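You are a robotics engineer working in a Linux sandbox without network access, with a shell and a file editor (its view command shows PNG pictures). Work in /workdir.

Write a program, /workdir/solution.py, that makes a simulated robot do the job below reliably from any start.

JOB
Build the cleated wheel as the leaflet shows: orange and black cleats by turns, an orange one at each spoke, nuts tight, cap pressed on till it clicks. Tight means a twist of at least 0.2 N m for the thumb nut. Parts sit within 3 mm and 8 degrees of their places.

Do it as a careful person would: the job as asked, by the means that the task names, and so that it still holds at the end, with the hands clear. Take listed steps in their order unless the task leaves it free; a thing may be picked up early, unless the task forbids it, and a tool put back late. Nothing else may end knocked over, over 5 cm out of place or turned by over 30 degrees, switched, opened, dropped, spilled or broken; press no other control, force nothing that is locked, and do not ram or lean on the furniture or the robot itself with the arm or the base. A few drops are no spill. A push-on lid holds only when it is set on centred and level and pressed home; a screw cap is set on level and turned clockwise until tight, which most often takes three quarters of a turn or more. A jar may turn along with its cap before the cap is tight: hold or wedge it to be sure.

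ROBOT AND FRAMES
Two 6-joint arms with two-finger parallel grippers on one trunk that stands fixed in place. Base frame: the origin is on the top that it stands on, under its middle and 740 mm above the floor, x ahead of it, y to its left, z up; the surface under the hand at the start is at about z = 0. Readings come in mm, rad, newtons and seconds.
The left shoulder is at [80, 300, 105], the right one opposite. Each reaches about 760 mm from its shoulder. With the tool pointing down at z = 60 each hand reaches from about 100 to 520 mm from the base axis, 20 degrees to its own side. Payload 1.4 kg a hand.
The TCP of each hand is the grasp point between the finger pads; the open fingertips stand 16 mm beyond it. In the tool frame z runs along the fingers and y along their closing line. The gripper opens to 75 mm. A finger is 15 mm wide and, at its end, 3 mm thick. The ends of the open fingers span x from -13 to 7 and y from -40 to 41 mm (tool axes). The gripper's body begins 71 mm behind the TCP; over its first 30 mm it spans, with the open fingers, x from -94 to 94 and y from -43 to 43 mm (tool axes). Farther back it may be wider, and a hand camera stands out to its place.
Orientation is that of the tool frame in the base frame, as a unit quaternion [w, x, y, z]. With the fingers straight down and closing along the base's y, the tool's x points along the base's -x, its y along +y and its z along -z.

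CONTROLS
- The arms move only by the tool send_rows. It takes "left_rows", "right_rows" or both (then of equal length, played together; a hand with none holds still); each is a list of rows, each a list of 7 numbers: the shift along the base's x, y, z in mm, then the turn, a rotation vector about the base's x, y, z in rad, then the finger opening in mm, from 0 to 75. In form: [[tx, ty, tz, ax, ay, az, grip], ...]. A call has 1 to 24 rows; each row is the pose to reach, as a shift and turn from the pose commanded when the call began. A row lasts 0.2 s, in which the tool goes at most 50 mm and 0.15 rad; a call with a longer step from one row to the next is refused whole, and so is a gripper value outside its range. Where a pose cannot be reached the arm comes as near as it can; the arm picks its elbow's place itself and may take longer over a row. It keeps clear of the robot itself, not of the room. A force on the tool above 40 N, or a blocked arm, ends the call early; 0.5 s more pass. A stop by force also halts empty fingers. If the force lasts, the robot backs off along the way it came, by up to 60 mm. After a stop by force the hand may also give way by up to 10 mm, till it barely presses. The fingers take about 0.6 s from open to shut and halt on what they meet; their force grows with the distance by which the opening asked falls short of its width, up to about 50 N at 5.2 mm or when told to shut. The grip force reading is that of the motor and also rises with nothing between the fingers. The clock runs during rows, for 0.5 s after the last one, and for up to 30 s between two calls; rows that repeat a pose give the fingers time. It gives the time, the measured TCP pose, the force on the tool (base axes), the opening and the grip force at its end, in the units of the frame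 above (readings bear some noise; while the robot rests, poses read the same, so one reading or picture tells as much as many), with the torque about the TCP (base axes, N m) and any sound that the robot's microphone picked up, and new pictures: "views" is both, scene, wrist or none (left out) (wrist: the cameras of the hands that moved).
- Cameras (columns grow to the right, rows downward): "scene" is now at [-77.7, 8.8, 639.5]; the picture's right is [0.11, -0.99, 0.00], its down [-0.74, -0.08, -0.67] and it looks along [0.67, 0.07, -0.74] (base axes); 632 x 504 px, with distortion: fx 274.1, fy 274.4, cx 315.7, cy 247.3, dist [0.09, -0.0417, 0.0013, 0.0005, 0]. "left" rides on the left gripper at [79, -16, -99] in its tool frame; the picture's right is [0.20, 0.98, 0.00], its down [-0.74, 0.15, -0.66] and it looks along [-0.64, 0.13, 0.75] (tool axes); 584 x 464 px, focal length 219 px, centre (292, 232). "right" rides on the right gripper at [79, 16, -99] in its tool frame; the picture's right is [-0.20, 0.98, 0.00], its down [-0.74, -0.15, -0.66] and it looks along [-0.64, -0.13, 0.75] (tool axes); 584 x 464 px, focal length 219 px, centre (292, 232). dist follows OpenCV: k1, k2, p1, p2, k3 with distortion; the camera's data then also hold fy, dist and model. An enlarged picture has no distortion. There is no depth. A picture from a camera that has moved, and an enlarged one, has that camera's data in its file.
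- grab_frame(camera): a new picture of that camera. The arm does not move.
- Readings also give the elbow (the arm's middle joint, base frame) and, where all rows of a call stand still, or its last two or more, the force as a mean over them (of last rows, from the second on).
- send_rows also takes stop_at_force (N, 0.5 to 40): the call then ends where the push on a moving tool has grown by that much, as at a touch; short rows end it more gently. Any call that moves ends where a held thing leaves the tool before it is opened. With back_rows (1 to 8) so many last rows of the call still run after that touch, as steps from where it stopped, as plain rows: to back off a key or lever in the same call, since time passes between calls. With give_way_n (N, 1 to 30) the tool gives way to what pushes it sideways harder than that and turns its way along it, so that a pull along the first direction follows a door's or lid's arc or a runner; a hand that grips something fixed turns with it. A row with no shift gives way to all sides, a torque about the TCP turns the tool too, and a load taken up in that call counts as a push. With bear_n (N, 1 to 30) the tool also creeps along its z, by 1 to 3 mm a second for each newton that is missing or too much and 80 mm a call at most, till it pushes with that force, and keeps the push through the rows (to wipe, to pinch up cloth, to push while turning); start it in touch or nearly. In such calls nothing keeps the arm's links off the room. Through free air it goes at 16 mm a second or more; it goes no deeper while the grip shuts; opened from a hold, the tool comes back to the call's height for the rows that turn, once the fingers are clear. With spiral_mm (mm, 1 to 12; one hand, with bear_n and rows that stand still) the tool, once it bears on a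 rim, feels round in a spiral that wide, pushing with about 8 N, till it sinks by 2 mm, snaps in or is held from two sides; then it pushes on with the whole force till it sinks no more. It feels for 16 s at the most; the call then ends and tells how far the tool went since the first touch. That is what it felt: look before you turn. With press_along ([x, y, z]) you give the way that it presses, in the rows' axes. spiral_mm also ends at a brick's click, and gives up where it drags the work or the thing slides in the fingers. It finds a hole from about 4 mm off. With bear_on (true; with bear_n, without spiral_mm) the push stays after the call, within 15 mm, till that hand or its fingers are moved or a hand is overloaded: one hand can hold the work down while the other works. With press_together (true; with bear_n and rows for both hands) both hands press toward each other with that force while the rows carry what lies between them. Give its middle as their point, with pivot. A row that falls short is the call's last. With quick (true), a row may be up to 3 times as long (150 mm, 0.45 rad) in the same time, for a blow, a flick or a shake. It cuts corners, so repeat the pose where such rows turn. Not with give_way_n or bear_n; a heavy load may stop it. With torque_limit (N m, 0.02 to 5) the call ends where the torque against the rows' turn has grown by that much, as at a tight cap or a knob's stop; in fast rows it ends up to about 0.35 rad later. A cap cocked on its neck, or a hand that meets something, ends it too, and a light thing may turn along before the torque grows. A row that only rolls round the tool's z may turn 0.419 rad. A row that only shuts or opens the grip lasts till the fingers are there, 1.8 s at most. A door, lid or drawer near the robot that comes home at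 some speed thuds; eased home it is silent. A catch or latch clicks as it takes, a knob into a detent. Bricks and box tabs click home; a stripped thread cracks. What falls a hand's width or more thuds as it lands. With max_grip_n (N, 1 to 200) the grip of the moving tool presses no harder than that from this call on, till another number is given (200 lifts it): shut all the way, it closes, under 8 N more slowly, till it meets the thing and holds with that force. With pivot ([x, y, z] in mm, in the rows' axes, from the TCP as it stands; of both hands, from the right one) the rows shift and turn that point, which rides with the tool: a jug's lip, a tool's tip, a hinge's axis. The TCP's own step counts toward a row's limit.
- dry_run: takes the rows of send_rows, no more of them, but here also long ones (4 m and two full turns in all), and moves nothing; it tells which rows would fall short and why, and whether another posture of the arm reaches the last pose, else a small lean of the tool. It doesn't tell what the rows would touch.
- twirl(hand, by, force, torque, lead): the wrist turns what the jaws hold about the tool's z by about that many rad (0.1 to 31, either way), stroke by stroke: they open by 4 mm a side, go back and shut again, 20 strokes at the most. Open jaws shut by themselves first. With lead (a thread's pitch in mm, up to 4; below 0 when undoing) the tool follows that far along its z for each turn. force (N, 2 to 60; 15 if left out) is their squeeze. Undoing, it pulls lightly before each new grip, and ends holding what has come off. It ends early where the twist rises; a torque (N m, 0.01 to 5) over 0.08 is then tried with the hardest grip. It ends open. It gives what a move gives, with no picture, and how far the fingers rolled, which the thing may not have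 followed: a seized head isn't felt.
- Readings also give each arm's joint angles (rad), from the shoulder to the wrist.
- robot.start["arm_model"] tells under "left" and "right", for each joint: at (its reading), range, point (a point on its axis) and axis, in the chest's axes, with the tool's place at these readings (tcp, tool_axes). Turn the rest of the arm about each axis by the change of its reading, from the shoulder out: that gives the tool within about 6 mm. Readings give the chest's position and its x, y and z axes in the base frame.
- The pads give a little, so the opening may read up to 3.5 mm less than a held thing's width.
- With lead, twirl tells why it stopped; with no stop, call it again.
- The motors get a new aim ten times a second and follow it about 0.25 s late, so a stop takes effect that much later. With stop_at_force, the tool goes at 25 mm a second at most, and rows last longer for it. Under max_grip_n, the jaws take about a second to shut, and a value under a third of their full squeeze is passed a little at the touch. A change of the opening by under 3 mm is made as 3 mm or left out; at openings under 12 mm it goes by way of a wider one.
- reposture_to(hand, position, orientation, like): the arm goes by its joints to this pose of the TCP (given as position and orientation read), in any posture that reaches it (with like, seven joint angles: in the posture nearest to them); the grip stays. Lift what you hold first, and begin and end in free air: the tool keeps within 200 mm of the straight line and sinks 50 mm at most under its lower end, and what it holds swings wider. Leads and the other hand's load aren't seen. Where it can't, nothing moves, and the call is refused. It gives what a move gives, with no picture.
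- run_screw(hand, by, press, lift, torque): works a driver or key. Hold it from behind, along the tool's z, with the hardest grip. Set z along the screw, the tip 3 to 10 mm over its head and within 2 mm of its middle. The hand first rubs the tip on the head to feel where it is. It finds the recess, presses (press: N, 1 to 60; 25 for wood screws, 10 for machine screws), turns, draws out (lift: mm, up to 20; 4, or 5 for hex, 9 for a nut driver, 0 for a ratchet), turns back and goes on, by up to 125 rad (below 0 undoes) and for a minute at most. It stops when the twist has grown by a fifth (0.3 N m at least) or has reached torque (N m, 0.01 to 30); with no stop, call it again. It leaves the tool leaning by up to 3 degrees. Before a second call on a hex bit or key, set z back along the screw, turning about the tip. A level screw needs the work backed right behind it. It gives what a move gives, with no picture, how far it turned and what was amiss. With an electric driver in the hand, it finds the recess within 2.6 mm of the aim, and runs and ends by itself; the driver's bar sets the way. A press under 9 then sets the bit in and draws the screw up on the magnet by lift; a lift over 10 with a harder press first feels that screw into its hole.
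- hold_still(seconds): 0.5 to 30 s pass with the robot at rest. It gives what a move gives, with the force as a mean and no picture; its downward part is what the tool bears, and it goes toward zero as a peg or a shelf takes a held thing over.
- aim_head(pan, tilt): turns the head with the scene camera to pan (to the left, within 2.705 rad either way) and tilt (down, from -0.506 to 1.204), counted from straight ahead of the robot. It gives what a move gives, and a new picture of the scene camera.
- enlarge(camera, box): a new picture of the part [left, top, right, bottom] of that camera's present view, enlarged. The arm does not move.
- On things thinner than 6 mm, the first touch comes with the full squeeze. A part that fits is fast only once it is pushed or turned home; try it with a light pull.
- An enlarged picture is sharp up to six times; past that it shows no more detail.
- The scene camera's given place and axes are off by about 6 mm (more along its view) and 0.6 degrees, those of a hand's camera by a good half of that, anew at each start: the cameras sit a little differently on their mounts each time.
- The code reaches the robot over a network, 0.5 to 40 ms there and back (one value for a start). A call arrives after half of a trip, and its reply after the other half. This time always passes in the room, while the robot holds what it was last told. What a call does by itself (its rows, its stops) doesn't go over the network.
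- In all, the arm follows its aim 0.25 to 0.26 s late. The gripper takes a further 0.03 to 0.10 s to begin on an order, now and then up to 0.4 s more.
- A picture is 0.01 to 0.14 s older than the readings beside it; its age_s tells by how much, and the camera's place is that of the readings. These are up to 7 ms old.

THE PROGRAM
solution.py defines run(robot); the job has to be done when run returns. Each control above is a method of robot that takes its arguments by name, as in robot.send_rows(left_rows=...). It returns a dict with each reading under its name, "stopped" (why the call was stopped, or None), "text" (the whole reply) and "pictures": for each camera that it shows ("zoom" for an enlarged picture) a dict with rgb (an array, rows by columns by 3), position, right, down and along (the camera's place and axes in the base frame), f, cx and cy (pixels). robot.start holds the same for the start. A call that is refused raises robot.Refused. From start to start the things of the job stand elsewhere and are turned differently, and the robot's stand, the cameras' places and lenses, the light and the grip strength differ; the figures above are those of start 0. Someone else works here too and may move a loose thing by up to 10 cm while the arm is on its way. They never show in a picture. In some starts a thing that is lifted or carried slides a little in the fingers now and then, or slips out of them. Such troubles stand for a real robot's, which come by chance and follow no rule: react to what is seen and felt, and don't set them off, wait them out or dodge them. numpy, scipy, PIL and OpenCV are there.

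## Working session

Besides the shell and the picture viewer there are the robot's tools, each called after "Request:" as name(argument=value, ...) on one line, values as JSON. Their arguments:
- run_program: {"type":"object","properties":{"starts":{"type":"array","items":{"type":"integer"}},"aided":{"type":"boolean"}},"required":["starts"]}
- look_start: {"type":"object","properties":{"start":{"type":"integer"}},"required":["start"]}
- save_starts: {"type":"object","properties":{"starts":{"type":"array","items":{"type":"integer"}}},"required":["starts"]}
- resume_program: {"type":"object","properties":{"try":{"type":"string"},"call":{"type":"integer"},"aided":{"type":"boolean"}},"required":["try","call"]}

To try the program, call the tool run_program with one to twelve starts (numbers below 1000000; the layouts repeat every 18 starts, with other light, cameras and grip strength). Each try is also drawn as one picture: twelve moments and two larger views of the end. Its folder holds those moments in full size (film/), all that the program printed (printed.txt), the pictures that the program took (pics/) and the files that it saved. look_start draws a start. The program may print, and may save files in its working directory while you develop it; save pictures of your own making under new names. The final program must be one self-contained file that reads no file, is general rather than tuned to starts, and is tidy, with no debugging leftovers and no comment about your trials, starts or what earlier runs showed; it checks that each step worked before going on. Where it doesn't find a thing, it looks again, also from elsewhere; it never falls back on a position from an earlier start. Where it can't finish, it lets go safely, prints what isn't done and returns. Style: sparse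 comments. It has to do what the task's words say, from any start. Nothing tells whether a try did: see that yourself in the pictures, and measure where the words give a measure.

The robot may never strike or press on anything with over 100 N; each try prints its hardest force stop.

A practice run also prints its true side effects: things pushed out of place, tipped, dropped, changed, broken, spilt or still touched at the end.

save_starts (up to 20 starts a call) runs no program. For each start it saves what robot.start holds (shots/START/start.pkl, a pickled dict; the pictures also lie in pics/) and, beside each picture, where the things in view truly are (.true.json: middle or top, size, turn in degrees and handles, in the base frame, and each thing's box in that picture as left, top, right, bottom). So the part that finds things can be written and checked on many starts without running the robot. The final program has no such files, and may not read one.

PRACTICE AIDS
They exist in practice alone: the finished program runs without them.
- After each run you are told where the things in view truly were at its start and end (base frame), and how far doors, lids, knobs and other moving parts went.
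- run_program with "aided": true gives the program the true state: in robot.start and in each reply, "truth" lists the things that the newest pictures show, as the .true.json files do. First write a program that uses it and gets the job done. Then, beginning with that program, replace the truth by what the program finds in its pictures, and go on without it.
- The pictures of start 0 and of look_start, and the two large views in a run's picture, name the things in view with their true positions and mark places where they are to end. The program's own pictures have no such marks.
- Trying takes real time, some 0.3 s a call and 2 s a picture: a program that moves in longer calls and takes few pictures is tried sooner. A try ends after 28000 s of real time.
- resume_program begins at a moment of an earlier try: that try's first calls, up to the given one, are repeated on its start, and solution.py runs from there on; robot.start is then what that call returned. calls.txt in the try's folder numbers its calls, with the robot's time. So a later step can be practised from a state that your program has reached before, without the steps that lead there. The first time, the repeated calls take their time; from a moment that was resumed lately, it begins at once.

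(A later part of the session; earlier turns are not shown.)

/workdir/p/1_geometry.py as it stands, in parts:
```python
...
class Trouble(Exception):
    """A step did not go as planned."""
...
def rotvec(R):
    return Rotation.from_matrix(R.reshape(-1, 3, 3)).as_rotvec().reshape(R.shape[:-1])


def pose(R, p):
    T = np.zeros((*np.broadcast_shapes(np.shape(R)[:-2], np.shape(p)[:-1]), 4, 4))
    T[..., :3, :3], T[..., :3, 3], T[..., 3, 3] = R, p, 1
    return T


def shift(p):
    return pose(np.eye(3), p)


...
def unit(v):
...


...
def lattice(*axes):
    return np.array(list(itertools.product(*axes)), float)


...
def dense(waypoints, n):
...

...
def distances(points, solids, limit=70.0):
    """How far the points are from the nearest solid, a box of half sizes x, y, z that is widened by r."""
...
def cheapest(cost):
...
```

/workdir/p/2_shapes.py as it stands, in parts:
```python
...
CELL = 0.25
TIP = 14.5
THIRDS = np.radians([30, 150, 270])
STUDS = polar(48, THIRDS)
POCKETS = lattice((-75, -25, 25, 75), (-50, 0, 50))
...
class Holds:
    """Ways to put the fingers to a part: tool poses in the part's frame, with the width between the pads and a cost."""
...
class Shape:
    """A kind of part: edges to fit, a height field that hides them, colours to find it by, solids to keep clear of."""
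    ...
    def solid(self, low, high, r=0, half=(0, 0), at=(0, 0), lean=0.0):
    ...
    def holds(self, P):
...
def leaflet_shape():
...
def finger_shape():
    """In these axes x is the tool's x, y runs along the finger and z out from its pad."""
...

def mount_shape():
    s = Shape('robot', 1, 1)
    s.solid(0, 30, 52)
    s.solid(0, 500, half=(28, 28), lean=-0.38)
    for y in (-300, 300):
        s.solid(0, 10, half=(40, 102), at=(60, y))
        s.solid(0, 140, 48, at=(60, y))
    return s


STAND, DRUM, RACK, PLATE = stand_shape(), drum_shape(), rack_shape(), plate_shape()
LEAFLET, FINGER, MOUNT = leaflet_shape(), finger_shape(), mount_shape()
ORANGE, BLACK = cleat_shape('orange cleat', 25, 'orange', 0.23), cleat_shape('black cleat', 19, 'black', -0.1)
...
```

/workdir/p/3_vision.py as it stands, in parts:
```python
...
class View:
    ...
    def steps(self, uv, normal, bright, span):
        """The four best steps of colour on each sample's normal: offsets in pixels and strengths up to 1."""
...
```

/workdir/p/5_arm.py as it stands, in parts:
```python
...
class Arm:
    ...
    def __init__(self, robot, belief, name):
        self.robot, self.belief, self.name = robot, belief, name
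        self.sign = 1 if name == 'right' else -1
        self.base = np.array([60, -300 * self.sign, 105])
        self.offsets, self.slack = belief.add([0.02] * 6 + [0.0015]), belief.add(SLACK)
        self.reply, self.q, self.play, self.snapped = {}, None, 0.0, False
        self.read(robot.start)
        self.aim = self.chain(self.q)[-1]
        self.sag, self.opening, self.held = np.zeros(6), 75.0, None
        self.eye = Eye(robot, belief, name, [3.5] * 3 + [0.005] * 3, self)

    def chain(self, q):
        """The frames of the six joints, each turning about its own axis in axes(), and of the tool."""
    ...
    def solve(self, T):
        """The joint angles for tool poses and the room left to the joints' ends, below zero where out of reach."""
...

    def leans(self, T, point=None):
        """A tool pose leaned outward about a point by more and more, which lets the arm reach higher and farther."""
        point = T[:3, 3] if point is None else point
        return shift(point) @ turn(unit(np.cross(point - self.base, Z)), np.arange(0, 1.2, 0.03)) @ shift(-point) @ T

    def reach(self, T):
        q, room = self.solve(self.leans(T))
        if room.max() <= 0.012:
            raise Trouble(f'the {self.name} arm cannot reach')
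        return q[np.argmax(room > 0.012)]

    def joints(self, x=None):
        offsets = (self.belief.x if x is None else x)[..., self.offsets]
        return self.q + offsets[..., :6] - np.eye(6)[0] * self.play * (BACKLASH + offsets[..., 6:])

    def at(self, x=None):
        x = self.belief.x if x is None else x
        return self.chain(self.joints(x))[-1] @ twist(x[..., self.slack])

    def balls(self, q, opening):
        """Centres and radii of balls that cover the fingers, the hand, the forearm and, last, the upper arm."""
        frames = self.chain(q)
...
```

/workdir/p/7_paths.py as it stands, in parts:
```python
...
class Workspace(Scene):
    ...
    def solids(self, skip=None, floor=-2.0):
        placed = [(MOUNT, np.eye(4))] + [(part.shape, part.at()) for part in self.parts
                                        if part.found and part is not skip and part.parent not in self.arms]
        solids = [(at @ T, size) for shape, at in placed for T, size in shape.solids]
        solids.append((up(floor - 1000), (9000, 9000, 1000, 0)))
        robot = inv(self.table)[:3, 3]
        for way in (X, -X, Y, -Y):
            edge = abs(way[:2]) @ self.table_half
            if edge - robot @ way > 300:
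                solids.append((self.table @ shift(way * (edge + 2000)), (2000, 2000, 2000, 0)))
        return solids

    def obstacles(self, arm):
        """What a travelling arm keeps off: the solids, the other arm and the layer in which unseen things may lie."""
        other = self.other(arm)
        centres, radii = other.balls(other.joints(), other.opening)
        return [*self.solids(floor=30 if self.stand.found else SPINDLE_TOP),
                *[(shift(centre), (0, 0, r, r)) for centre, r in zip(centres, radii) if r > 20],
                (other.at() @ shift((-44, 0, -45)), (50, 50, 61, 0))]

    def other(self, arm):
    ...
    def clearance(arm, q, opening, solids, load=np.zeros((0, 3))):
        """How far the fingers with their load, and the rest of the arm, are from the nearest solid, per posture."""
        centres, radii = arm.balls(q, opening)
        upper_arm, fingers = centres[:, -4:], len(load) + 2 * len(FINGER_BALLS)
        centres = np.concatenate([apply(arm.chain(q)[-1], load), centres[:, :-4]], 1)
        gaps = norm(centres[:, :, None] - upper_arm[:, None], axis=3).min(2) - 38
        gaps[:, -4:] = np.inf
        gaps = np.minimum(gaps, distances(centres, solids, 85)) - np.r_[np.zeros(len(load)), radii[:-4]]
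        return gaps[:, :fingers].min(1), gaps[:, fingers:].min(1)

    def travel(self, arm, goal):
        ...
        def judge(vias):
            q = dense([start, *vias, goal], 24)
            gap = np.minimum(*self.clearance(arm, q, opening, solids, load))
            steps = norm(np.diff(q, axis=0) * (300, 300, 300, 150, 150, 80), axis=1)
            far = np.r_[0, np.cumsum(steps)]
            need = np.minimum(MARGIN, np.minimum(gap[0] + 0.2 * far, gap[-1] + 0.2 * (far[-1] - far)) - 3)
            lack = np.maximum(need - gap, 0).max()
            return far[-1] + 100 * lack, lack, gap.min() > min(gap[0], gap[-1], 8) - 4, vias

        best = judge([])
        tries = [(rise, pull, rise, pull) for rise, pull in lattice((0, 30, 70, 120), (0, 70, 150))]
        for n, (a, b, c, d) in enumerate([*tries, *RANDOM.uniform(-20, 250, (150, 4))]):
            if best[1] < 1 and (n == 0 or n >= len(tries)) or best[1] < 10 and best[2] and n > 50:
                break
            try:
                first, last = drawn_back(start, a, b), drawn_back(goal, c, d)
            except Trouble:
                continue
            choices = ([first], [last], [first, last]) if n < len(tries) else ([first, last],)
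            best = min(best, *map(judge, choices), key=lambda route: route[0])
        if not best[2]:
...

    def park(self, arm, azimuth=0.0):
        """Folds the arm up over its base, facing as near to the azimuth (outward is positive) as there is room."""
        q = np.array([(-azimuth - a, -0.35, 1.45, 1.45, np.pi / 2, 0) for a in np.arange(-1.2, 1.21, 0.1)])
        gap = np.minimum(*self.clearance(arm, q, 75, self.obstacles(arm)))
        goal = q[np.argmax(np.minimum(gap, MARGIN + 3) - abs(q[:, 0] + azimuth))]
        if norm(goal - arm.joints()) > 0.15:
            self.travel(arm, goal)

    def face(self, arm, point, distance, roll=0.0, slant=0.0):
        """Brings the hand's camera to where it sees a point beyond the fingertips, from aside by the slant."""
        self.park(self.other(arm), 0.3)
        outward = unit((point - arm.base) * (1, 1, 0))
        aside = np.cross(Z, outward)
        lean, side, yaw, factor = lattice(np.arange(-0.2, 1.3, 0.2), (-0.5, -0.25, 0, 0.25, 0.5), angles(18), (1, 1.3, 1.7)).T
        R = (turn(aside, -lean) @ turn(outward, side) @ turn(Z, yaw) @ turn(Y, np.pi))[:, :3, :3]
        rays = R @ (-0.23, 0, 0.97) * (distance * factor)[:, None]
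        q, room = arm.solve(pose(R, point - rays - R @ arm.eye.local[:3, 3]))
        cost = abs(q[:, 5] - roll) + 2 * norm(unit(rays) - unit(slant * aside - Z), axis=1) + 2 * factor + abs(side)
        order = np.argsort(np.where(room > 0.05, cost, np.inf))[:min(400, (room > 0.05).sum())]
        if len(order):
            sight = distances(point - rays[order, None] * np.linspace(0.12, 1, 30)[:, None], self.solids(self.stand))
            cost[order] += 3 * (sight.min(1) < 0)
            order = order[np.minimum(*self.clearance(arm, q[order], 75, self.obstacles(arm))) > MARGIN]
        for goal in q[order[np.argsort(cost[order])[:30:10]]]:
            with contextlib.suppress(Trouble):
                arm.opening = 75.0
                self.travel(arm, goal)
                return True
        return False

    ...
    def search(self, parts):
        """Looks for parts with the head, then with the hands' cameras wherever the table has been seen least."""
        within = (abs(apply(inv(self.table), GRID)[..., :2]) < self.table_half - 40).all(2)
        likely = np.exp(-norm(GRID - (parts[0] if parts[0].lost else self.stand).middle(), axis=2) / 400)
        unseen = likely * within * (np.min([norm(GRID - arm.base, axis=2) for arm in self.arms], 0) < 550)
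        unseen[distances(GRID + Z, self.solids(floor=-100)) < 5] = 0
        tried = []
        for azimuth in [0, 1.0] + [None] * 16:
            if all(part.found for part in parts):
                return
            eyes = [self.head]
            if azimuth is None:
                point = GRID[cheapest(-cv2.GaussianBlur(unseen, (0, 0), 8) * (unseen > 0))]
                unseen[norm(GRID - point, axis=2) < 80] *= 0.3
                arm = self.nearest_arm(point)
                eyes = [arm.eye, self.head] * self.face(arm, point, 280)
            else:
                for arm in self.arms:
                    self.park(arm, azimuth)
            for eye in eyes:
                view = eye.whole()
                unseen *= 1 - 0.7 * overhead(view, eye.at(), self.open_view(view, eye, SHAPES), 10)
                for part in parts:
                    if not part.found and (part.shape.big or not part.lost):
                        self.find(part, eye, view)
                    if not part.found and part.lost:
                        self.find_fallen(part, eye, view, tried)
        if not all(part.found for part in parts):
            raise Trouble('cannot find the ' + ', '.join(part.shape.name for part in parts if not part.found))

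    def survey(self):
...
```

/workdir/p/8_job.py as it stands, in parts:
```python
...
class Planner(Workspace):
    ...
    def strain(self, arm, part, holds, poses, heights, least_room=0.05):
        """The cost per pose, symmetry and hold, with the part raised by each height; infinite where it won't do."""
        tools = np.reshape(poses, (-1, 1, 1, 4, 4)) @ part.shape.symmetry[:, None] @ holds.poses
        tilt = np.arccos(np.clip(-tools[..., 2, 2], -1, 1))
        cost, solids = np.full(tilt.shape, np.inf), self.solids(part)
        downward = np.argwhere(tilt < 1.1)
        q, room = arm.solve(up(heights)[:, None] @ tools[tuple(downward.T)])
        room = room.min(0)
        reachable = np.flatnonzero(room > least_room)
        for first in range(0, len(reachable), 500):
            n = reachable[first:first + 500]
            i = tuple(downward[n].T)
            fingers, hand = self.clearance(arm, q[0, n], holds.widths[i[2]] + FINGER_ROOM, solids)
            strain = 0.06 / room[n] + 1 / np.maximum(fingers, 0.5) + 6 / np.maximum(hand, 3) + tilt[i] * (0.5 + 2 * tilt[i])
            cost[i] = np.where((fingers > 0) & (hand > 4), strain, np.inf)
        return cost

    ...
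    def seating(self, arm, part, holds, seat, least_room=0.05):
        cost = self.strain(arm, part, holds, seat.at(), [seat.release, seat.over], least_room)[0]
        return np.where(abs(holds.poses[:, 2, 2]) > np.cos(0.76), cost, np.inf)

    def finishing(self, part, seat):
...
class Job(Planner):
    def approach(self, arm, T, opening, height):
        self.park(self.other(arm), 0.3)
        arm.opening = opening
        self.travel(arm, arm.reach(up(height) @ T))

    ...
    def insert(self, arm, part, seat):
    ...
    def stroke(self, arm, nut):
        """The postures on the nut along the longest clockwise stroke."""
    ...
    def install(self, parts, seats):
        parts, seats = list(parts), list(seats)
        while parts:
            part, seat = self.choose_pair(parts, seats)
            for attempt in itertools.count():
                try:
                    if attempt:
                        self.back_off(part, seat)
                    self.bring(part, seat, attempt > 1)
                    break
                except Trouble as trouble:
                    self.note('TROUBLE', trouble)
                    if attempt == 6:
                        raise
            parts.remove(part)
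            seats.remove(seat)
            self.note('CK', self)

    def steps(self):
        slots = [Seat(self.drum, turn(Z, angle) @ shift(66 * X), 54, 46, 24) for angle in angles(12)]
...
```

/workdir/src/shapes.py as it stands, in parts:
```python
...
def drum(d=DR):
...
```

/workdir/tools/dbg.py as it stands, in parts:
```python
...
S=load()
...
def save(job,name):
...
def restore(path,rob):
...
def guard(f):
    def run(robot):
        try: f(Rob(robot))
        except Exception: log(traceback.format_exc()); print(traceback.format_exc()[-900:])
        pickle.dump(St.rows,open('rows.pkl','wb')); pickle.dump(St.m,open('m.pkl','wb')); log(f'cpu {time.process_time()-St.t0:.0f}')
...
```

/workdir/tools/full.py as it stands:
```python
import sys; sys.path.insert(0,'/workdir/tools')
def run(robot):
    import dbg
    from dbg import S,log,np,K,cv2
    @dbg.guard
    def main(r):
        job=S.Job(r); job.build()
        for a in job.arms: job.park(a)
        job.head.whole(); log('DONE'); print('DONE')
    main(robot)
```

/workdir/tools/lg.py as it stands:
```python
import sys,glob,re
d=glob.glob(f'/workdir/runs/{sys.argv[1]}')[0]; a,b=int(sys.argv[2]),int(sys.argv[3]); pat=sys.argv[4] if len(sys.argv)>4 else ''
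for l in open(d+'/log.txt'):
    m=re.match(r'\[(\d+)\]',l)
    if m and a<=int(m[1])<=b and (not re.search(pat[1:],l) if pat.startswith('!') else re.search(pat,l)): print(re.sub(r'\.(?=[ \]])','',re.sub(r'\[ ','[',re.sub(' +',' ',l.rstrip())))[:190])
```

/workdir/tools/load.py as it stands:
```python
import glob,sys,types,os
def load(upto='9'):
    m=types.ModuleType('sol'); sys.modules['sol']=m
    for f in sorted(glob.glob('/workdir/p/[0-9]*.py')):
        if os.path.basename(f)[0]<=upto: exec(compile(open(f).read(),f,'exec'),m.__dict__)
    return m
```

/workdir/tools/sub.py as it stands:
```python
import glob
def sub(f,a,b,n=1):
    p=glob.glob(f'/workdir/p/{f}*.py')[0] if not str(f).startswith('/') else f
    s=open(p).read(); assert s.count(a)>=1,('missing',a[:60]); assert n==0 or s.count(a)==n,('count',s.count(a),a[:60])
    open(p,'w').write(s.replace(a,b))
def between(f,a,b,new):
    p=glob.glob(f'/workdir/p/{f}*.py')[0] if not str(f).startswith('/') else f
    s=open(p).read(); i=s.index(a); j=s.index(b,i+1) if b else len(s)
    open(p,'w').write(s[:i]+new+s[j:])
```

```bash
cd /workdir && cat > tmp/t6.py <<'E'
import sys,time,glob,pickle,re,collections; sys.path.insert(0,'/workdir/tools')
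import os; os.chdir('/workdir/tmp')
import dbg; from dbg import S,np
job=dbg.restore(glob.glob('/workdir/runs/037_start0/ck/*.pkl')[0],None)
job.leaflet.found=False; job.table_half=job.table_half*0+5000
f=job.solids; job.solids=lambda skip=None,floor=0:f(skip,-500)
out=pickle.load(open('/workdir/runs/037_start0/dry.pkl','rb'))
D=collections.defaultdict(list); W=[]
for i,k,qs,t in out:
    a=job.arms[i]; sol=job.obstacles(a)
    g=np.minimum(*job.clearance(a,qs,75,sol))
    m=re.search(r'\(row (\d+): (.*?)[;)]',t)
    if 'every' in t: D[k,'ok'].append(g.min())
    elif m and 'meet' in m[2]:
        n=int(m[1])-1; D[k,m[2][-9:]].append(g[n])
        c,r=a.balls(qs[n],75); d=np.array([S.distances(c[:-4],[s],300)-r[:-4] for s in sol]); s,b=S.cheapest(d)
        W.append((round(g[n]),k,m[2][-4:],'solid',int(s),'ball',int(b),round(d.min()),c[b].round().tolist()))
for k in sorted(D): print(k,len(D[k]),np.percentile(D[k],[0,5,25,50,75,95,100]).round())
for w in sorted(W)[::-1][:90:3]: print(*w)
E
python3 tmp/t6.py
```

```text
(0, 'ok') 130 [-24.  -4.  24.  33.  33.  33.  33.]
(0, "ot's body") 91 [-32. -22. -10.   5.  16.  30.  33.]
(1, 'ok') 100 [-13.   8.  23.  33.  33.  33.  33.]
(1, "ot's body") 37 [-32. -14.   3.  15.  24.  33.  33.]
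(1, 'other arm') 70 [-52. -18.  -8.   2.  15.  33.  33.]
(2, 'ok') 74 [-33.   2.  21.  33.  33.  33.  33.]
(2, "ot's body") 125 [-38. -12.   1.  11.  22.  33.  33.]
(2, 'other arm') 7 [ 6. 11. 26. 32. 33. 33. 33.]
33 2 body solid 1 ball 30 44 [22.0, 11.0, 184.0]
33 2 body solid 1 ball 28 51 [21.0, 53.0, 194.0]
33 2 body solid 1 ball 27 42 [-10.0, 43.0, 243.0]
33 2 body solid 1 ball 10 69 [17.0, 67.0, 214.0]
33 2  arm solid 20 ball 13 52 [46.0, -185.0, 259.0]
33 1  arm solid 22 ball 30 34 [38.0, 203.0, 185.0]
33 1  arm solid 22 ball 1 67 [104.0, -201.0, 220.0]
33 1  arm solid 1 ball 43 50 [-21.0, -44.0, 374.0]
33 0 body solid 5 ball 11 36 [103.0, 213.0, 119.0]
32 1 body solid 3 ball 12 32 [45.0, -208.0, 123.0]
31 1  arm solid 23 ball 28 31 [81.0, -213.0, 168.0]
30 1  arm solid 1 ball 38 30 [-20.0, 85.0, 228.0]
29 2  arm solid 1 ball 41 29 [10.0, 36.0, 209.0]
29 1  arm solid 21 ball 28 29 [51.0, -206.0, 246.0]
28 2 body solid 1 ball 29 28 [34.0, -41.0, 104.0]
28 2 body solid 0 ball 0 28 [25.0, 58.0, 58.0]
27 1  arm solid 22 ball 13 27 [-4.0, -230.0, 157.0]
26 2 body solid 1 ball 28 26 [-33.0, 10.0, 275.0]
26 1 body solid 3 ball 26 26 [75.0, -214.0, 126.0]
25 2 body solid 0 ball 4 25 [64.0, 30.0, 51.0]
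24 2 body solid 1 ball 4 24 [14.0, 41.0, 106.0]
24 0 body solid 3 ball 37 24 [25.0, -391.0, 178.0]
23 2  arm solid 23 ball 27 23 [88.0, 227.0, 198.0]
23 1  arm solid 3 ball 13 23 [93.0, -222.0, 144.0]
22 2 body solid 1 ball 27 22 [-34.0, 56.0, 217.0]
22 2 body solid 1 ball 0 22 [23.0, -18.0, 85.0]
21 2 body solid 1 ball 30 21 [-6.0, -53.0, 171.0]
21 0 body solid 5 ball 41 21 [135.0, 263.0, 176.0]
20 2 body solid 1 ball 13 20 [7.0, -28.0, 148.0]
20 0 body solid 5 ball 11 20 [96.0, 227.0, 122.0]
```

```bash
cd /workdir && cat > solution.py <<'E'
import sys; sys.path.insert(0,'/workdir/tools')
def run(robot):
    import dbg,pickle
    from dbg import S,log,np,K,cv2
    @dbg.guard
    def main(r):
        job=S.Job(r); job.survey()
        for a in job.arms: job.park(a,0.3)
        dbg.save(job,''); out=[]
        def ok(a,T,seat):
            q0=a.solve(a.aim)[0]; off=job.belief.x[a.offsets][:6]
            q1=a.reach(S.up(seat.over+60)@T)-off; q2=a.solve(S.up([seat.over,seat.release])@T)[0]-off
            Ts=a.chain(S.dense([q0,q1,*q2],6)[1:])[-1]
            rows=np.c_[(Ts-a.aim)[:,:3,3],S.rotvec(Ts[:,:3,:3]@a.aim[:3,:3].T),np.full(len(Ts),40)]
            t=r.dry_run(**{a.name+'_rows':rows.tolist()})['text']; out.append((a.name,q2,t))
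            return 'every row' in t
        for parts,seats in job.steps():
            for p,seat in zip(parts,seats):
                line=[]
                for a in job.arms:
                    G=p.shape.grips; c=job.seating(a,p,G,seat)
                    idx=[np.unravel_index(i,c.shape) for i in np.argsort(c,None)[:min(np.isfinite(c).sum(),14)]]
                    line.append(f'{a.name} {np.isfinite(c).sum()}: '+' '.join(f"{c[i]:.1f}/{np.degrees(np.arccos(abs(G.poses[i[1]][2,2]))):.0f}{'' if ok(a,seat.at()@p.shape.symmetry[i[0]]@G.poses[i[1]],seat) else 'X'}" for i in idx[:4]+idx[4::3]))
                log('SEAT',p.shape.name,seat.at()[:2,3].round(),*line)
                p.put(seat.local,S.SEATED,seat.holder); p.seat=seat
                if p.shape is S.NUT: log('SEAT stroke',[len(job.stroke(a,p)) for a in job.arms])
    main(robot)
E
```

```text
(no output)
```

Request:
run_program(starts=[9,13])

```text
start 9: the program ran to its end; ended at 73 s after 125 calls; force stops 0; side effects: none; picture: runs/038_start9/film.png
truly, at the start (base frame, mm): wheel drum middle [182.0, -127.0, 23.0], turned -108.0 degrees; tall cleat middle [147.0, -453.0, 27.0], turned -81.0 degrees; low cleat middle [162.0, -552.0, 27.0], turned -81.0 degrees; tall cleat middle [154.0, -503.0, 27.0], turned -81.0 degrees; low cleat middle [170.0, -601.0, 27.0], turned -81.0 degrees; tall cleat middle [196.0, -446.0, 27.0], turned -81.0 degrees; low cleat middle [211.0, -544.0, 27.0], turned -81.0 degrees; tall cleat middle [204.0, -495.0, 27.0], turned -81.0 degrees; low cleat middle [219.0, -594.0, 27.0], turned -81.0 degrees; tall cleat middle [245.0, -438.0, 27.0], turned -81.0 degrees; low cleat middle [261.0, -537.0, 27.0], turned -81.0 degrees; tall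 cleat middle [253.0, -487.0, 27.0], turned -81.0 degrees; low cleat middle [268.0, -586.0, 27.0], turned -81.0 degrees; clamp plate middle [217.0, 96.0, 8.0], turned -145.0 degrees; flanged bearing middle [426.0, 27.0, 11.0], turned -102.0 degrees; thumb nut middle [90.0, -549.0, 13.0], turned -91.0 degrees
truly, at the end (base frame, mm): wheel drum middle [182.0, -127.0, 23.0], turned -108.0 degrees; tall cleat middle [147.0, -453.0, 27.0], turned -81.0 degrees; low cleat middle [170.0, -601.0, 27.0], turned -81.0 degrees; tall cleat middle [196.0, -446.0, 27.0], turned -81.0 degrees; low cleat middle [211.0, -544.0, 27.0], turned -81.0 degrees; tall cleat middle [204.0, -495.0, 27.0], turned -81.0 degrees; low cleat middle [219.0, -594.0, 27.0], turned -81.0 degrees; tall cleat middle [245.0, -438.0, 27.0], turned -81.0 degrees; low cleat middle [261.0, -537.0, 27.0], turned -81.0 degrees; tall cleat middle [253.0, -487.0, 27.0], turned -81.0 degrees; low cleat middle [268.0, -586.0, 27.0], turned -81.0 degrees; clamp plate middle [217.0, 96.0, 8.0], turned -145.0 degrees; flanged bearing middle [426.0, 27.0, 11.0], turned -102.0 degrees; thumb nut middle [376.0, -546.0, 13.0], turned -62.0 degrees; thumb nut middle [320.0, -688.0, 13.0], turned -81.0 degrees; hub cap middle [374.0, 9.0, 8.0], turned -82.0 degrees
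^^^^^^^^^^^^^^^^^^^^^^^^^^^^^^^^^^^^^^^^^^^^^^^^^^^^^^^^^^^^^^^^^^^^^^^^^^^^^^^^^^^^^^^^^^^^^^^^^^^^^^^^^^^^^^^^^^^^^^^^
  File "solution.py", line 23, in <genexpr>
    line.append(f'{a.name} {np.isfinite(c).sum()}: '+' '.join(f"{c[i]:.1f}/{np.degrees(np.arccos(abs(G.poses[i[1]][2,2]))):.0f}{'' if ok(a,seat.at()@p.shape.symmetry[i[0]]@G.poses[i[1]],seat) else 'X'}" for i in idx[:4]+idx[4::3]))
                                                                                                                                      ~~^^^^^^^^^^^^^^^^^^^^^^^^^^^^^^^^^^^^^^^^^^^^^^^^^^^^^^^
  File "solution.py", line 12, in ok
    q1=a.reach(S.up(seat.over+60)@T)-off; q2=a.solve(S.up([seat.over,seat.release])@T)[0]-off
       ~~~~~~~^^^^^^^^^^^^^^^^^^^^^^
  File "/workdir/p/5_arm.py", line 69, in reach
    raise Trouble(f'the {self.name} arm cannot reach')
sol.Trouble: the right arm cannot reach

start 13: the program ran to its end; ended at 73 s after 127 calls; force stops 0; side effects: none; picture: runs/038_start13/film.png
truly, at the start (base frame, mm): wheel drum middle [170.0, -80.0, 23.0], turned -58.0 degrees; tall cleat middle [169.0, -440.0, 27.0], turned -94.0 degrees; low cleat middle [162.0, -539.0, 27.0], turned -94.0 degrees; tall cleat middle [166.0, -489.0, 27.0], turned -94.0 degrees; low cleat middle [158.0, -589.0, 27.0], turned -94.0 degrees; tall cleat middle [219.0, -443.0, 27.0], turned -94.0 degrees; low cleat middle [212.0, -543.0, 27.0], turned -94.0 degrees; tall cleat middle [215.0, -493.0, 27.0], turned -94.0 degrees; low cleat middle [208.0, -593.0, 27.0], turned -94.0 degrees; tall cleat middle [269.0, -447.0, 27.0], turned -94.0 degrees; low cleat middle [262.0, -547.0, 27.0], turned -94.0 degrees; tall cleat middle [265.0, -497.0, 27.0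], turned -94.0 degrees; low cleat middle [258.0, -597.0, 27.0], turned -94.0 degrees; clamp plate middle [192.0, 146.0, 8.0], turned -96.0 degrees; flanged bearing middle [472.0, 44.0, 11.0], turned -63.0 degrees; thumb nut middle [216.0, -661.0, 13.0], turned -76.0 degrees
truly, at the end (base frame, mm): wheel drum middle [170.0, -80.0, 23.0], turned -58.0 degrees; tall cleat middle [169.0, -440.0, 27.0], turned -94.0 degrees; low cleat middle [162.0, -539.0, 27.0], turned -94.0 degrees; tall cleat middle [166.0, -489.0, 27.0], turned -94.0 degrees; low cleat middle [158.0, -589.0, 27.0], turned -94.0 degrees; tall cleat middle [219.0, -443.0, 27.0], turned -94.0 degrees; low cleat middle [212.0, -543.0, 27.0], turned -94.0 degrees; tall cleat middle [215.0, -493.0, 27.0], turned -94.0 degrees; low cleat middle [208.0, -593.0, 27.0], turned -94.0 degrees; tall cleat middle [269.0, -447.0, 27.0], turned -94.0 degrees; low cleat middle [262.0, -547.0, 27.0], turned -94.0 degrees; tall cleat middle [265.0, -497.0, 27.0], turned -94.0 degrees; low cleat middle [258.0, -597.0, 27.0], turned -94.0 degrees; clamp plate middle [192.0, 146.0, 8.0], turned -96.0 degrees; flanged bearing middle [472.0, 44.0, 11.0], turned -63.0 degrees; thumb nut middle [216.0, -661.0, 13.0], turned -76.0 degrees
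^^^^^^^^^^^^^^^^^^^^^^^^^^^^^^^^^^^^^^^^^^^^^^^^^^^^^^^^^^^^^^^^^^^^^^^^^^^^^^^^^^^^^^^^^^^^^^^^^^^^^^^^^^^^^^^^^^^^^^^^
  File "solution.py", line 23, in <genexpr>
    line.append(f'{a.name} {np.isfinite(c).sum()}: '+' '.join(f"{c[i]:.1f}/{np.degrees(np.arccos(abs(G.poses[i[1]][2,2]))):.0f}{'' if ok(a,seat.at()@p.shape.symmetry[i[0]]@G.poses[i[1]],seat) else 'X'}" for i in idx[:4]+idx[4::3]))
                                                                                                                                      ~~^^^^^^^^^^^^^^^^^^^^^^^^^^^^^^^^^^^^^^^^^^^^^^^^^^^^^^^
  File "solution.py", line 12, in ok
    q1=a.reach(S.up(seat.over+60)@T)-off; q2=a.solve(S.up([seat.over,seat.release])@T)[0]-off
       ~~~~~~~^^^^^^^^^^^^^^^^^^^^^^
  File "/workdir/p/5_arm.py", line 69, in reach
    raise Trouble(f'the {self.name} arm cannot reach')
sol.Trouble: the right arm cannot reach
```

```bash
cd /workdir && for s in 9 13; do grep -E 'SEAT|CHECK' runs/038_start$s/log.txt | sed 's/^.*SEAT //'; done
```

```text
[57] CHECKPOINT  57 cpu 15
drum [ 238. -319.] left 0:  right 23: 1.3/20 1.4/20 1.4/20 1.5/20 1.5/28 1.7/20 1.7/28X 1.8/28
orange cleat [ 272. -375.] left 0:  right 12: 0.7/10 0.8/0 0.9/10 0.9/20 1.0/0 1.2/20 1.9/40
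orange cleat [ 304. -317.] left 0:  right 15: 0.7/10 0.8/0 0.8/0 0.8/0 0.9/20 1.0/10 1.2/20 1.9/20
orange cleat [ 269. -261.] left 0:  right 13: 0.7/10 0.8/0 0.9/10 0.9/20 1.0/0 1.2/10 1.9/40
orange cleat [ 203. -263.] left 1: 1.8/40 right 1: 1.5/0
orange cleat [ 172. -321.] left 0:  right 0: 
orange cleat [ 206. -377.] left 0:  right 3: 1.0/0 1.2/10 1.4/0
black cleat [ 240. -385.] left 0:  right 13: 0.7/10 0.8/0 0.8/10 0.8/0 0.9/20 1.1/0 1.4/30
black cleat [ 296. -350.] left 0:  right 15: 0.7/10 0.8/0 0.8/0 0.8/0 0.8/10 1.1/20 1.3/30 2.1/40
black cleat [ 294. -284.] left 0:  right 14: 0.7/10 0.8/0 0.8/10 0.8/0 0.8/10 1.0/20 1.3/30 2.1/40
black cleat [ 236. -253.] left 1: 1.8/40 right 11: 0.7/10 0.8/0 1.0/0 1.0/10 1.1/20 1.3/0 2.0/30
[51] CHECKPOINT  51 cpu 18
drum [ 227. -328.] left 0:  right 26: 1.3/20 1.3/20 1.4/10 1.4/10 1.4/20 1.5/10 1.6/20 1.7/28
orange cleat [ 259. -386.] left 0:  right 15: 0.7/0 0.7/10 0.8/10 0.8/0 0.9/20 1.2/20 1.4/10 1.9/40
orange cleat [ 293. -329.] left 0:  right 15: 0.6/10 0.7/0 0.7/0 0.7/0 0.8/10 0.9/10 1.1/20 1.4/20
orange cleat [ 261. -271.] left 0:  right 15: 0.7/0 0.7/10 0.8/10 0.9/0 0.9/10 1.0/20 1.4/30 1.9/40
orange cleat [ 195. -270.] left 1: 1.9/40 right 3: 1.4/0 1.5/10 2.0/0
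orange cleat [ 161. -327.] left 0:  right 0: 
orange cleat [ 193. -384.] left 0:  right 8: 1.0/0 1.0/0 1.1/0 1.2/10 1.3/10 1.9/20
black cleat [ 226. -394.] left 0:  right 15: 0.7/10 0.7/0 0.7/0 0.7/10 0.8/10 1.0/20 1.3/30 1.8/40
black cleat [ 283. -362.] left 0:  right 16: 0.6/10 0.7/0 0.7/0 0.7/0 0.7/10 0.9/10 1.0/10 1.7/20
black cleat [ 284. -296.] left 0:  right 14: 0.6/10 0.7/0 0.7/0 0.7/0 0.7/10 0.9/20 1.3/30 2.1/40
black cleat [ 228. -262.] left 1: 1.9/40 right 11: 0.7/0 0.8/10 0.8/0 0.9/10 1.0/0 1.2/20 1.8/30
```

```bash
cd /workdir && cat > tmp/t7.py <<'E'
import sys,time,glob; sys.path.insert(0,'/workdir/tools')
import os; os.chdir('/workdir/tmp')
import dbg; from dbg import S,np
for st in (9,13):
    job=dbg.restore(glob.glob(f'/workdir/runs/038_start{st}/ck/*.pkl')[0],None)
    steps=job.steps(); s=steps[0][1][0]; job.drum.put(s.local,S.SEATED,s.holder)
    print(st,[a.joints().round(2) for a in job.arms])
    for step,k in ((1,4),(2,4),(2,5)):
      p=steps[step][0][0]; seat=steps[step][1][k]; print(p.shape.name,seat.at()[:2,3].round())
      for a in job.arms:
        L=[]
        for yaw in (0,90,180,270):
            for t in range(-70,71,5):
                H=S.Holds(); H.add((10,0,37),14,[np.radians(yaw)],[t])
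                q,room=a.solve(S.up([34,52])@seat.at()@H.poses[0])
                f,h=job.clearance(a,q,30,job.solids(p))
                if room.min()>-0.02 and h.min()>-10 and f.min()>0 : L.append(f'{yaw}/{t}:{room.min():.2f},{h.min():.0f}')
        print('  ',a.name,*L[::1+len(L)//9])
E
python3 tmp/t7.py
```

```text
9 [array([-0.03, -0.35,  1.45,  1.45,  1.56, -0.  ]), array([-0.31, -0.36,  1.46,  1.45,  1.57, -0.01])]
orange cleat [ 172. -321.]
   left 90/50:0.27,33 90/55:0.51,33 90/60:0.69,33 90/65:0.84,33 90/70:0.96,33
   right 180/-5:-0.01,-6 180/0:0.02,-9
black cleat [ 180. -287.]
   left 90/50:0.20,33 90/55:0.42,33 90/60:0.60,33 90/65:0.74,33 90/70:0.75,33
   right 180/-5:-0.01,20 180/5:0.05,24 180/15:0.09,25 180/25:0.09,15 180/35:0.03,6 270/0:0.01,33 270/10:0.04,33 270/20:0.04,33
black cleat [ 182. -353.]
   left 90/60:0.17,-4 90/65:0.41,-5 90/70:0.58,-7
   right 90/-10:-0.02,22 90/5:0.08,23 90/20:0.16,17 90/35:0.17,-4 180/-10:-0.01,33 180/5:0.05,33 180/20:0.06,33
13 [array([ 0.02, -0.37,  1.47,  1.45,  1.57,  0.01]), array([-0.3 , -0.36,  1.45,  1.45,  1.58, -0.  ])]
orange cleat [ 161. -327.]
   left 90/50:0.21,30 90/55:0.47,28 90/60:0.65,26 90/65:0.80,25 90/70:0.93,26
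   right 90/0:-0.02,33 90/5:-0.01,33 180/-10:-0.02,-7 180/-5:0.01,-9
black cleat [ 170. -294.]
   left 90/50:0.07,33 90/55:0.34,33 90/60:0.53,33 90/65:0.68,33 90/70:0.69,33
   right 180/-10:-0.01,15 180/5:0.06,19 180/20:0.10,22 180/35:-0.00,6 270/0:0.03,33 270/15:0.06,33
black cleat [ 169. -360.]
   left
   right 90/-15:-0.02,16 90/0:0.08,14 90/15:0.16,13 90/30:0.20,-2 180/-10:0.01,33 180/5:0.07,33 180/20:0.06,33
```

```bash
cd /workdir && cat > tmp/p3.py <<'E'
import sys; sys.path.insert(0,'/workdir/tools')
from sub import *
between(2,"def mount_shape","STAND, DRUM",'''def mount_shape(margin):
    s = Shape('robot', 1, 1)
    s.solid(0, 30, 52)
    s.solid(0, 500, half=(28 + margin, 28 + margin), lean=-0.38)
    for y in (-300, 300):
        s.solid(0, 10, half=(40, 102), at=(60, y))
        s.solid(0, 140, 48 + margin, at=(60, y))
    return s


''')
sub(2,"LEAFLET, FINGER, MOUNT = leaflet_shape(), finger_shape(), mount_shape()","LEAFLET, FINGER, MOUNT, GUARDED = leaflet_shape(), finger_shape(), mount_shape(0), mount_shape(GUARD)")
sub(2,"TIP = 14.5\n","TIP = 14.5\nGUARD = 15  # the robot keeps this far from itself\n")
between(5,"    def leans(","    def joints(",'''    def reach(self, T):
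        """The joint angles for a tool pose, leaned or else shifted outward by as little as the joints' ends allow."""
        outward = unit((T[:3, 3] - self.base) * (1, 1, 0))
        for shifts in ([0], np.arange(5, 150, 10)):
            out, lean = lattice(shifts, np.arange(0, 1.2, 0.03)).T
            R = rot(np.outer(lean, np.cross(outward, Z))) @ T[:3, :3]
            q, room = self.solve(pose(R, T[:3, 3] + np.outer(out, outward)))
            if room.max() > 0.012:
                return q[np.argmax(room > 0.012)]
        raise Trouble(f'the {self.name} arm cannot reach')

    def dread(self, q):
        """How near the postures are to those at which something went wrong."""
        return sum((np.exp(-6 * ((q - bad) ** 2).sum(-1)) for bad in self.mishaps), np.zeros(len(q)))

''')
sub(5,"self.sag, self.opening, self.held = np.zeros(6), 75.0, None","self.sag, self.opening, self.held, self.mishaps = np.zeros(6), 75.0, None, []")
sub(7,"placed = [(MOUNT, np.eye(4))] + [(part.shape, part.at()) for part in self.parts\n                                        if","placed = [(GUARDED, np.eye(4))] + [(part.shape, part.at()) for part in self.parts\n                                          if")
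sub(7,"*[(shift(centre), (0, 0, r, r)) for centre, r in zip(centres, radii) if r > 20],\n                (other.at() @ shift((-44, 0, -45)), (50, 50, 61, 0))]","*[(shift(centre), (0, 0, r, r + GUARD)) for centre, r in zip(centres, radii) if r > 20],\n                (other.at() @ shift((-44, 0, -45)), (50, 50, 61 + GUARD, GUARD))]")
sub(7,".min(2) - 38",".min(2) - 45")
sub(7,"return far[-1] + 100 * lack,","return far[-1] + 100 * lack + 4 * steps @ arm.dread(q[1:]),")
sub(7,"            if best[1] < 1 and (n == 0 or n >= len(tries)) or best[1] < 10 and best[2] and n > 50:","            if best[1] < 1 and not arm.mishaps and not 0 < n < len(tries) or best[1] < 10 and best[2] and n > 50:")
between(7,"    def park(","    def face(",'''    def park(self, arm, azimuth=0.0, coming=None):
        """Folds the arm up over its base, facing near the azimuth (outward is positive), away from a coming posture."""
        aside, lean = lattice(np.arange(-1.2, 1.21, 0.2), (0, -0.4, 0.5)).T
        q = np.array([(-azimuth - a, b - 0.35, 1.45 - b, 1.45, np.pi / 2, 0) for a, b in zip(aside, lean)])
        gap = np.minimum(*self.clearance(arm, q, 75, self.obstacles(arm)))
        merit = np.minimum(gap, MARGIN + 3) - abs(aside) - abs(lean)
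        if coming is not None:
            apart = norm(arm.balls(q, 75)[0][:, :, None] - self.other(arm).balls(coming, 75)[0], axis=3).min(2)
            merit += 0.05 * np.minimum(apart, 150).sum(1)
        if norm(q[merit.argmax()] - arm.joints()) > 0.25:
            self.travel(arm, q[merit.argmax()])

    def go(self, arm, goal):
        self.park(self.other(arm), 0.3, goal)
        self.travel(arm, goal)

''')
sub(8,"""        self.park(self.other(arm), 0.3)
        arm.opening = opening
        self.travel(arm,""","""        arm.opening = opening
        self.travel(arm,""")
sub(8,"self.travel(arm,","self.go(arm,",0)
sub(8,"cost[i] = np.where((fingers > 0) & (hand > 4), strain, np.inf)","cost[i] = np.where((fingers > 0) & (hand > 4), strain + arm.dread(q[0, n]), np.inf)")
sub(8,"""        cost = self.strain(arm, part, holds, seat.at(), [seat.release, seat.over], least_room)[0]
        return np.where(abs(holds.poses[:, 2, 2]) > np.cos(0.76), cost, np.inf)
""","""        return self.strain(arm, part, holds, seat.at(), [seat.release, seat.over], least_room)[0]
""")
sub(8,"""        for arm in self.arms:
            if arm.held:
""","""        for arm in self.arms:
            arm.mishaps.append(arm.joints())
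            if arm.held:
""")
sub(8,"""            seats.remove(seat)
""","""            seats.remove(seat)
            for arm in self.arms:
                arm.mishaps.clear()
""")
sub(8,"attempt == 6","attempt == 9")
sub(8,"+ 3 * (sight","+ 3 * (sight",0) if 0 else 0
E
python3 tmp/p3.py; cp tools/full.py solution.py; sed -i 's/print(traceback.format_exc()\[-900:\])/print(traceback.format_exc()[-250:])/' tools/dbg.py
cat > tools/ev.sh <<'E'
#!/bin/bash
# events of runs
for d in /workdir/runs/$1*; do echo "== $(basename $d)"; python3 /workdir/tools/lg.py $(basename $d) ${2:-0} 99999 'TROUBLE|CHECKP|LOCATE|SETDOWN|REFUSED|send_rows|reposture|RIM|DONE|Traceb' | sed -E 's/\[([0-9]+)\] CHECKPOINT.*/\1/; s/(RIM|SETDOWN).*/\1/; s/send_rows .*\(row/(row/; s/; the commanded.*//' | cut -c1-110 | tr '\n' ';' | cut -c1-${3:-1500}; echo; done
E
chmod +x tools/ev.sh
```

```text
(no output)
```

Request:
run_program(starts=[5,9,11,13])

```text
start 5: the program ran to its end; ended at 606 s after 607 calls; force stops 0; side effects: none; picture: runs/039_start5/film.png
truly, at the start (base frame, mm): wheel drum middle [120.0, -107.0, 23.0], turned -15.0 degrees; tall cleat middle [413.0, -284.0, 27.0], turned -62.0 degrees; low cleat middle [460.0, -372.0, 27.0], turned -62.0 degrees; tall cleat middle [436.0, -328.0, 27.0], turned -62.0 degrees; low cleat middle [484.0, -416.0, 27.0], turned -62.0 degrees; tall cleat middle [457.0, -260.0, 27.0], turned -62.0 degrees; low cleat middle [504.0, -348.0, 27.0], turned -62.0 degrees; tall cleat middle [480.0, -304.0, 27.0], turned -62.0 degrees; low cleat middle [528.0, -392.0, 27.0], turned -62.0 degrees; tall cleat middle [501.0, -237.0, 27.0], turned -62.0 degrees; low cleat middle [548.0, -325.0, 27.0], turned -62.0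 degrees; tall cleat middle [524.0, -281.0, 27.0], turned -62.0 degrees; low cleat middle [572.0, -369.0, 27.0], turned -62.0 degrees; clamp plate middle [-72.0, 185.0, 8.0], turned -53.0 degrees; flanged bearing middle [45.0, 103.0, 11.0], turned -65.0 degrees; thumb nut middle [546.0, -497.0, 13.0], turned -46.0 degrees
truly, at the end (base frame, mm): wheel drum middle [318.0, -213.0, 58.0], turned -165.0 degrees; tall cleat middle [298.0, -137.0, 58.0], turned 103.0 degrees; low cleat middle [265.0, -159.0, 58.0], turned 133.0 degrees; tall cleat middle [338.0, -288.0, 58.0], turned -74.0 degrees; low cleat middle [391.0, -193.0, 58.0], turned 15.0 degrees; tall cleat middle [394.0, -232.0, 58.0], turned -15.0 degrees; low cleat middle [337.0, -140.0, 58.0], turned 74.0 degrees; tall cleat middle [373.0, -157.0, 58.0], turned 45.0 degrees; low cleat middle [371.0, -266.0, 58.0], turned -44.0 degrees; tall cleat middle [263.0, -268.0, 58.0], turned -135.0 degrees; low cleat middle [245.0, -232.0, 58.0], turned -164.0 degrees; tall cleat middle [242.0, -192.0, 58.0], turned 165.0 degrees; low cleat middle [298.0, -285.0, 58.0], turned -105.0 degrees; clamp plate middle [-72.0, 185.0, 8.0], turned -53.0 degrees; flanged bearing middle [45.0, 103.0, 11.0], turned -65.0 degrees; thumb nut middle [546.0, -497.0, 13.0], turned -46.0 degrees
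^^^^^^^^^^^^^^^^^^^^^^^^^^^^^^^^^^^^^^^^^^^^^^^^^^^^^^^^^^^^^^^^^
  File "/workdir/p/5_arm.py", line 124, in send
    raise Trouble(f"the {self.name} arm stopped: {reply['stopped'] or 'out of reach'}")
sol.Trouble: the left arm stopped: out of reach

start 9: the program ran to its end; ended at 1296 s after 1177 calls; force stops 1, the hardest at 61 N; side effects: none; picture: runs/039_start9/film.png
truly, at the start (base frame, mm): wheel drum middle [182.0, -127.0, 23.0], turned -108.0 degrees; tall cleat middle [147.0, -453.0, 27.0], turned -81.0 degrees; low cleat middle [162.0, -552.0, 27.0], turned -81.0 degrees; tall cleat middle [154.0, -503.0, 27.0], turned -81.0 degrees; low cleat middle [170.0, -601.0, 27.0], turned -81.0 degrees; tall cleat middle [196.0, -446.0, 27.0], turned -81.0 degrees; low cleat middle [211.0, -544.0, 27.0], turned -81.0 degrees; tall cleat middle [204.0, -495.0, 27.0], turned -81.0 degrees; low cleat middle [219.0, -594.0, 27.0], turned -81.0 degrees; tall cleat middle [245.0, -438.0, 27.0], turned -81.0 degrees; low cleat middle [261.0, -537.0, 27.0], turned -81.0 degrees; tall cleat middle [253.0, -487.0, 27.0], turned -81.0 degrees; low cleat middle [268.0, -586.0, 27.0], turned -81.0 degrees; clamp plate middle [217.0, 96.0, 8.0], turned -145.0 degrees; flanged bearing middle [426.0, 27.0, 11.0], turned -102.0 degrees; thumb nut middle [90.0, -549.0, 13.0], turned -91.0 degrees
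truly, at the end (base frame, mm): wheel drum middle [226.0, -325.0, 58.0], turned -90.0 degrees; tall cleat middle [186.0, -257.0, 58.0], turned 120.0 degrees; low cleat middle [226.0, -400.0, 58.0], turned -89.0 degrees; tall cleat middle [304.0, -325.0, 58.0], turned 0.0 degrees; low cleat middle [291.0, -362.0, 58.0], turned -30.0 degrees; tall cleat middle [265.0, -393.0, 58.0], turned -60.0 degrees; low cleat middle [226.0, -250.0, 58.0], turned 90.0 degrees; tall cleat middle [265.0, -257.0, 58.0], turned 60.0 degrees; low cleat middle [291.0, -287.0, 58.0], turned 32.0 degrees; tall cleat middle [147.0, -325.0, 58.0], turned -180.0 degrees; low cleat middle [160.0, -363.0, 58.0], turned -150.0 degrees; tall cleat middle [186.0, -393.0, 58.0], turned -120.0 degrees; low cleat middle [160.0, -287.0, 58.0], turned 150.0 degrees; clamp plate middle [225.0, -325.0, 89.0], turned 150.0 degrees; flanged bearing middle [225.0, -325.0, 96.0], turned -120.0 degrees; thumb nut middle [249.0, -283.0, 98.0], turned -6.0 degrees
DONE

start 11: the program ran to its end; ended at 517 s after 574 calls; force stops 0; side effects: none; picture: runs/039_start11/film.png
truly, at the start (base frame, mm): wheel drum middle [159.0, -49.0, 23.0], turned -41.0 degrees; tall cleat middle [399.0, -300.0, 27.0], turned -38.0 degrees; low cleat middle [478.0, -362.0, 27.0], turned -38.0 degrees; tall cleat middle [438.0, -331.0, 27.0], turned -38.0 degrees; low cleat middle [517.0, -393.0, 27.0], turned -38.0 degrees; tall cleat middle [430.0, -261.0, 27.0], turned -38.0 degrees; low cleat middle [509.0, -323.0, 27.0], turned -38.0 degrees; tall cleat middle [469.0, -292.0, 27.0], turned -38.0 degrees; low cleat middle [548.0, -354.0, 27.0], turned -38.0 degrees; tall cleat middle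 [461.0, -221.0, 27.0], turned -38.0 degrees; low cleat middle [540.0, -283.0, 27.0], turned -38.0 degrees; tall cleat middle [500.0, -252.0, 27.0], turned -38.0 degrees; low cleat middle [579.0, -314.0, 27.0], turned -38.0 degrees; clamp plate middle [-102.0, 150.0, 8.0], turned -91.0 degrees; flanged bearing middle [70.0, 55.0, 11.0], turned -39.0 degrees; thumb nut middle [460.0, -444.0, 13.0], turned -58.0 degrees
truly, at the end (base frame, mm): wheel drum middle [318.0, -212.0, 58.0], turned -165.0 degrees; tall cleat middle [338.0, -288.0, 58.0], turned -75.0 degrees; low cleat middle [299.0, -285.0, 58.0], turned -104.0 degrees; tall cleat middle [242.0, -192.0, 58.0], turned 165.0 degrees; low cleat middle [246.0, -232.0, 58.0], turned -165.0 degrees; tall cleat middle [263.0, -268.0, 58.0], turned -135.0 degrees; low cleat middle [371.0, -265.0, 58.0], turned -45.0 degrees; tall cleat middle [298.0, -136.0, 58.0], turned 105.0 degrees; low cleat middle [265.0, -159.0, 58.0], turned 135.0 degrees; tall cleat middle [394.0, -232.0, 58.0], turned -15.0 degrees; low cleat middle [338.0, -140.0, 58.0], turned 75.0 degrees; tall cleat middle [374.0, -157.0, 58.0], turned 45.0 degrees; low cleat middle [390.0, -192.0, 58.0], turned 17.0 degrees; clamp plate middle [-102.0, 150.0, 8.0], turned -91.0 degrees; flanged bearing middle [70.0, 55.0, 11.0], turned -39.0 degrees; thumb nut middle [460.0, -444.0, 13.0], turned -58.0 degrees
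^^^^^^^^^^^^^^^^^^^^^^^^^^^^^^^^^^^^^^^^^^^^^^^^^^^^^^^^^^^^^^^^
  File "/workdir/p/5_arm.py", line 124, in send
    raise Trouble(f"the {self.name} arm stopped: {reply['stopped'] or 'out of reach'}")
sol.Trouble: the right arm stopped: out of reach

start 13: the program ran to its end; ended at 242 s after 253 calls; force stops 0; side effects: none; picture: runs/039_start13/film.png
truly, at the start (base frame, mm): wheel drum middle [170.0, -80.0, 23.0], turned -58.0 degrees; tall cleat middle [169.0, -440.0, 27.0], turned -94.0 degrees; low cleat middle [162.0, -539.0, 27.0], turned -94.0 degrees; tall cleat middle [166.0, -489.0, 27.0], turned -94.0 degrees; low cleat middle [158.0, -589.0, 27.0], turned -94.0 degrees; tall cleat middle [219.0, -443.0, 27.0], turned -94.0 degrees; low cleat middle [212.0, -543.0, 27.0], turned -94.0 degrees; tall cleat middle [215.0, -493.0, 27.0], turned -94.0 degrees; low cleat middle [208.0, -593.0, 27.0], turned -94.0 degrees; tall cleat middle [269.0, -447.0, 27.0], turned -94.0 degrees; low cleat middle [262.0, -547.0, 27.0], turned -94.0 degrees; tall cleat middle [265.0, -497.0, 27.0], turned -94.0 degrees; low cleat middle [258.0, -597.0, 27.0], turned -94.0 degrees; clamp plate middle [192.0, 146.0, 8.0], turned -96.0 degrees; flanged bearing middle [472.0, 44.0, 11.0], turned -63.0 degrees; thumb nut middle [216.0, -661.0, 13.0], turned -76.0 degrees
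truly, at the end (base frame, mm): wheel drum middle [225.0, -325.0, 58.0], turned 150.0 degrees; tall cleat middle [264.0, -393.0, 58.0], turned -62.0 degrees; low cleat middle [162.0, -539.0, 27.0], turned -94.0 degrees; tall cleat middle [264.0, -257.0, 58.0], turned 60.0 degrees; low cleat middle [158.0, -589.0, 27.0], turned -94.0 degrees; tall cleat middle [187.0, -257.0, 58.0], turned 118.0 degrees; low cleat middle [212.0, -543.0, 27.0], turned -94.0 degrees; tall cleat middle [186.0, -393.0, 58.0], turned -121.0 degrees; low cleat middle [208.0, -593.0, 27.0], turned -94.0 degrees; tall cleat middle [269.0, -447.0, 27.0], turned -94.0 degrees; low cleat middle [262.0, -547.0, 27.0], turned -94.0 degrees; low cleat middle [258.0, -597.0, 27.0], turned -94.0 degrees; clamp plate middle [192.0, 146.0, 8.0], turned -96.0 degrees; flanged bearing middle [472.0, 44.0, 11.0], turned -63.0 degrees; hub cap middle [371.0, -5.0, 8.0], turned -78.0 degrees; leaflet middle [475.0, -339.0, 133.0], turned -85.0 degrees
pick(part, *self.choose_grip(part, seat))
                     ~~~~~~~~~~~~~~~~^^^^^^^^^^^^
  File "/workdir/p/8_job.py", line 89, in choose_grip
    raise Trouble(f'no way to take the {part.shape.name}')
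sol.Trouble: no way to take the orange cleat
```

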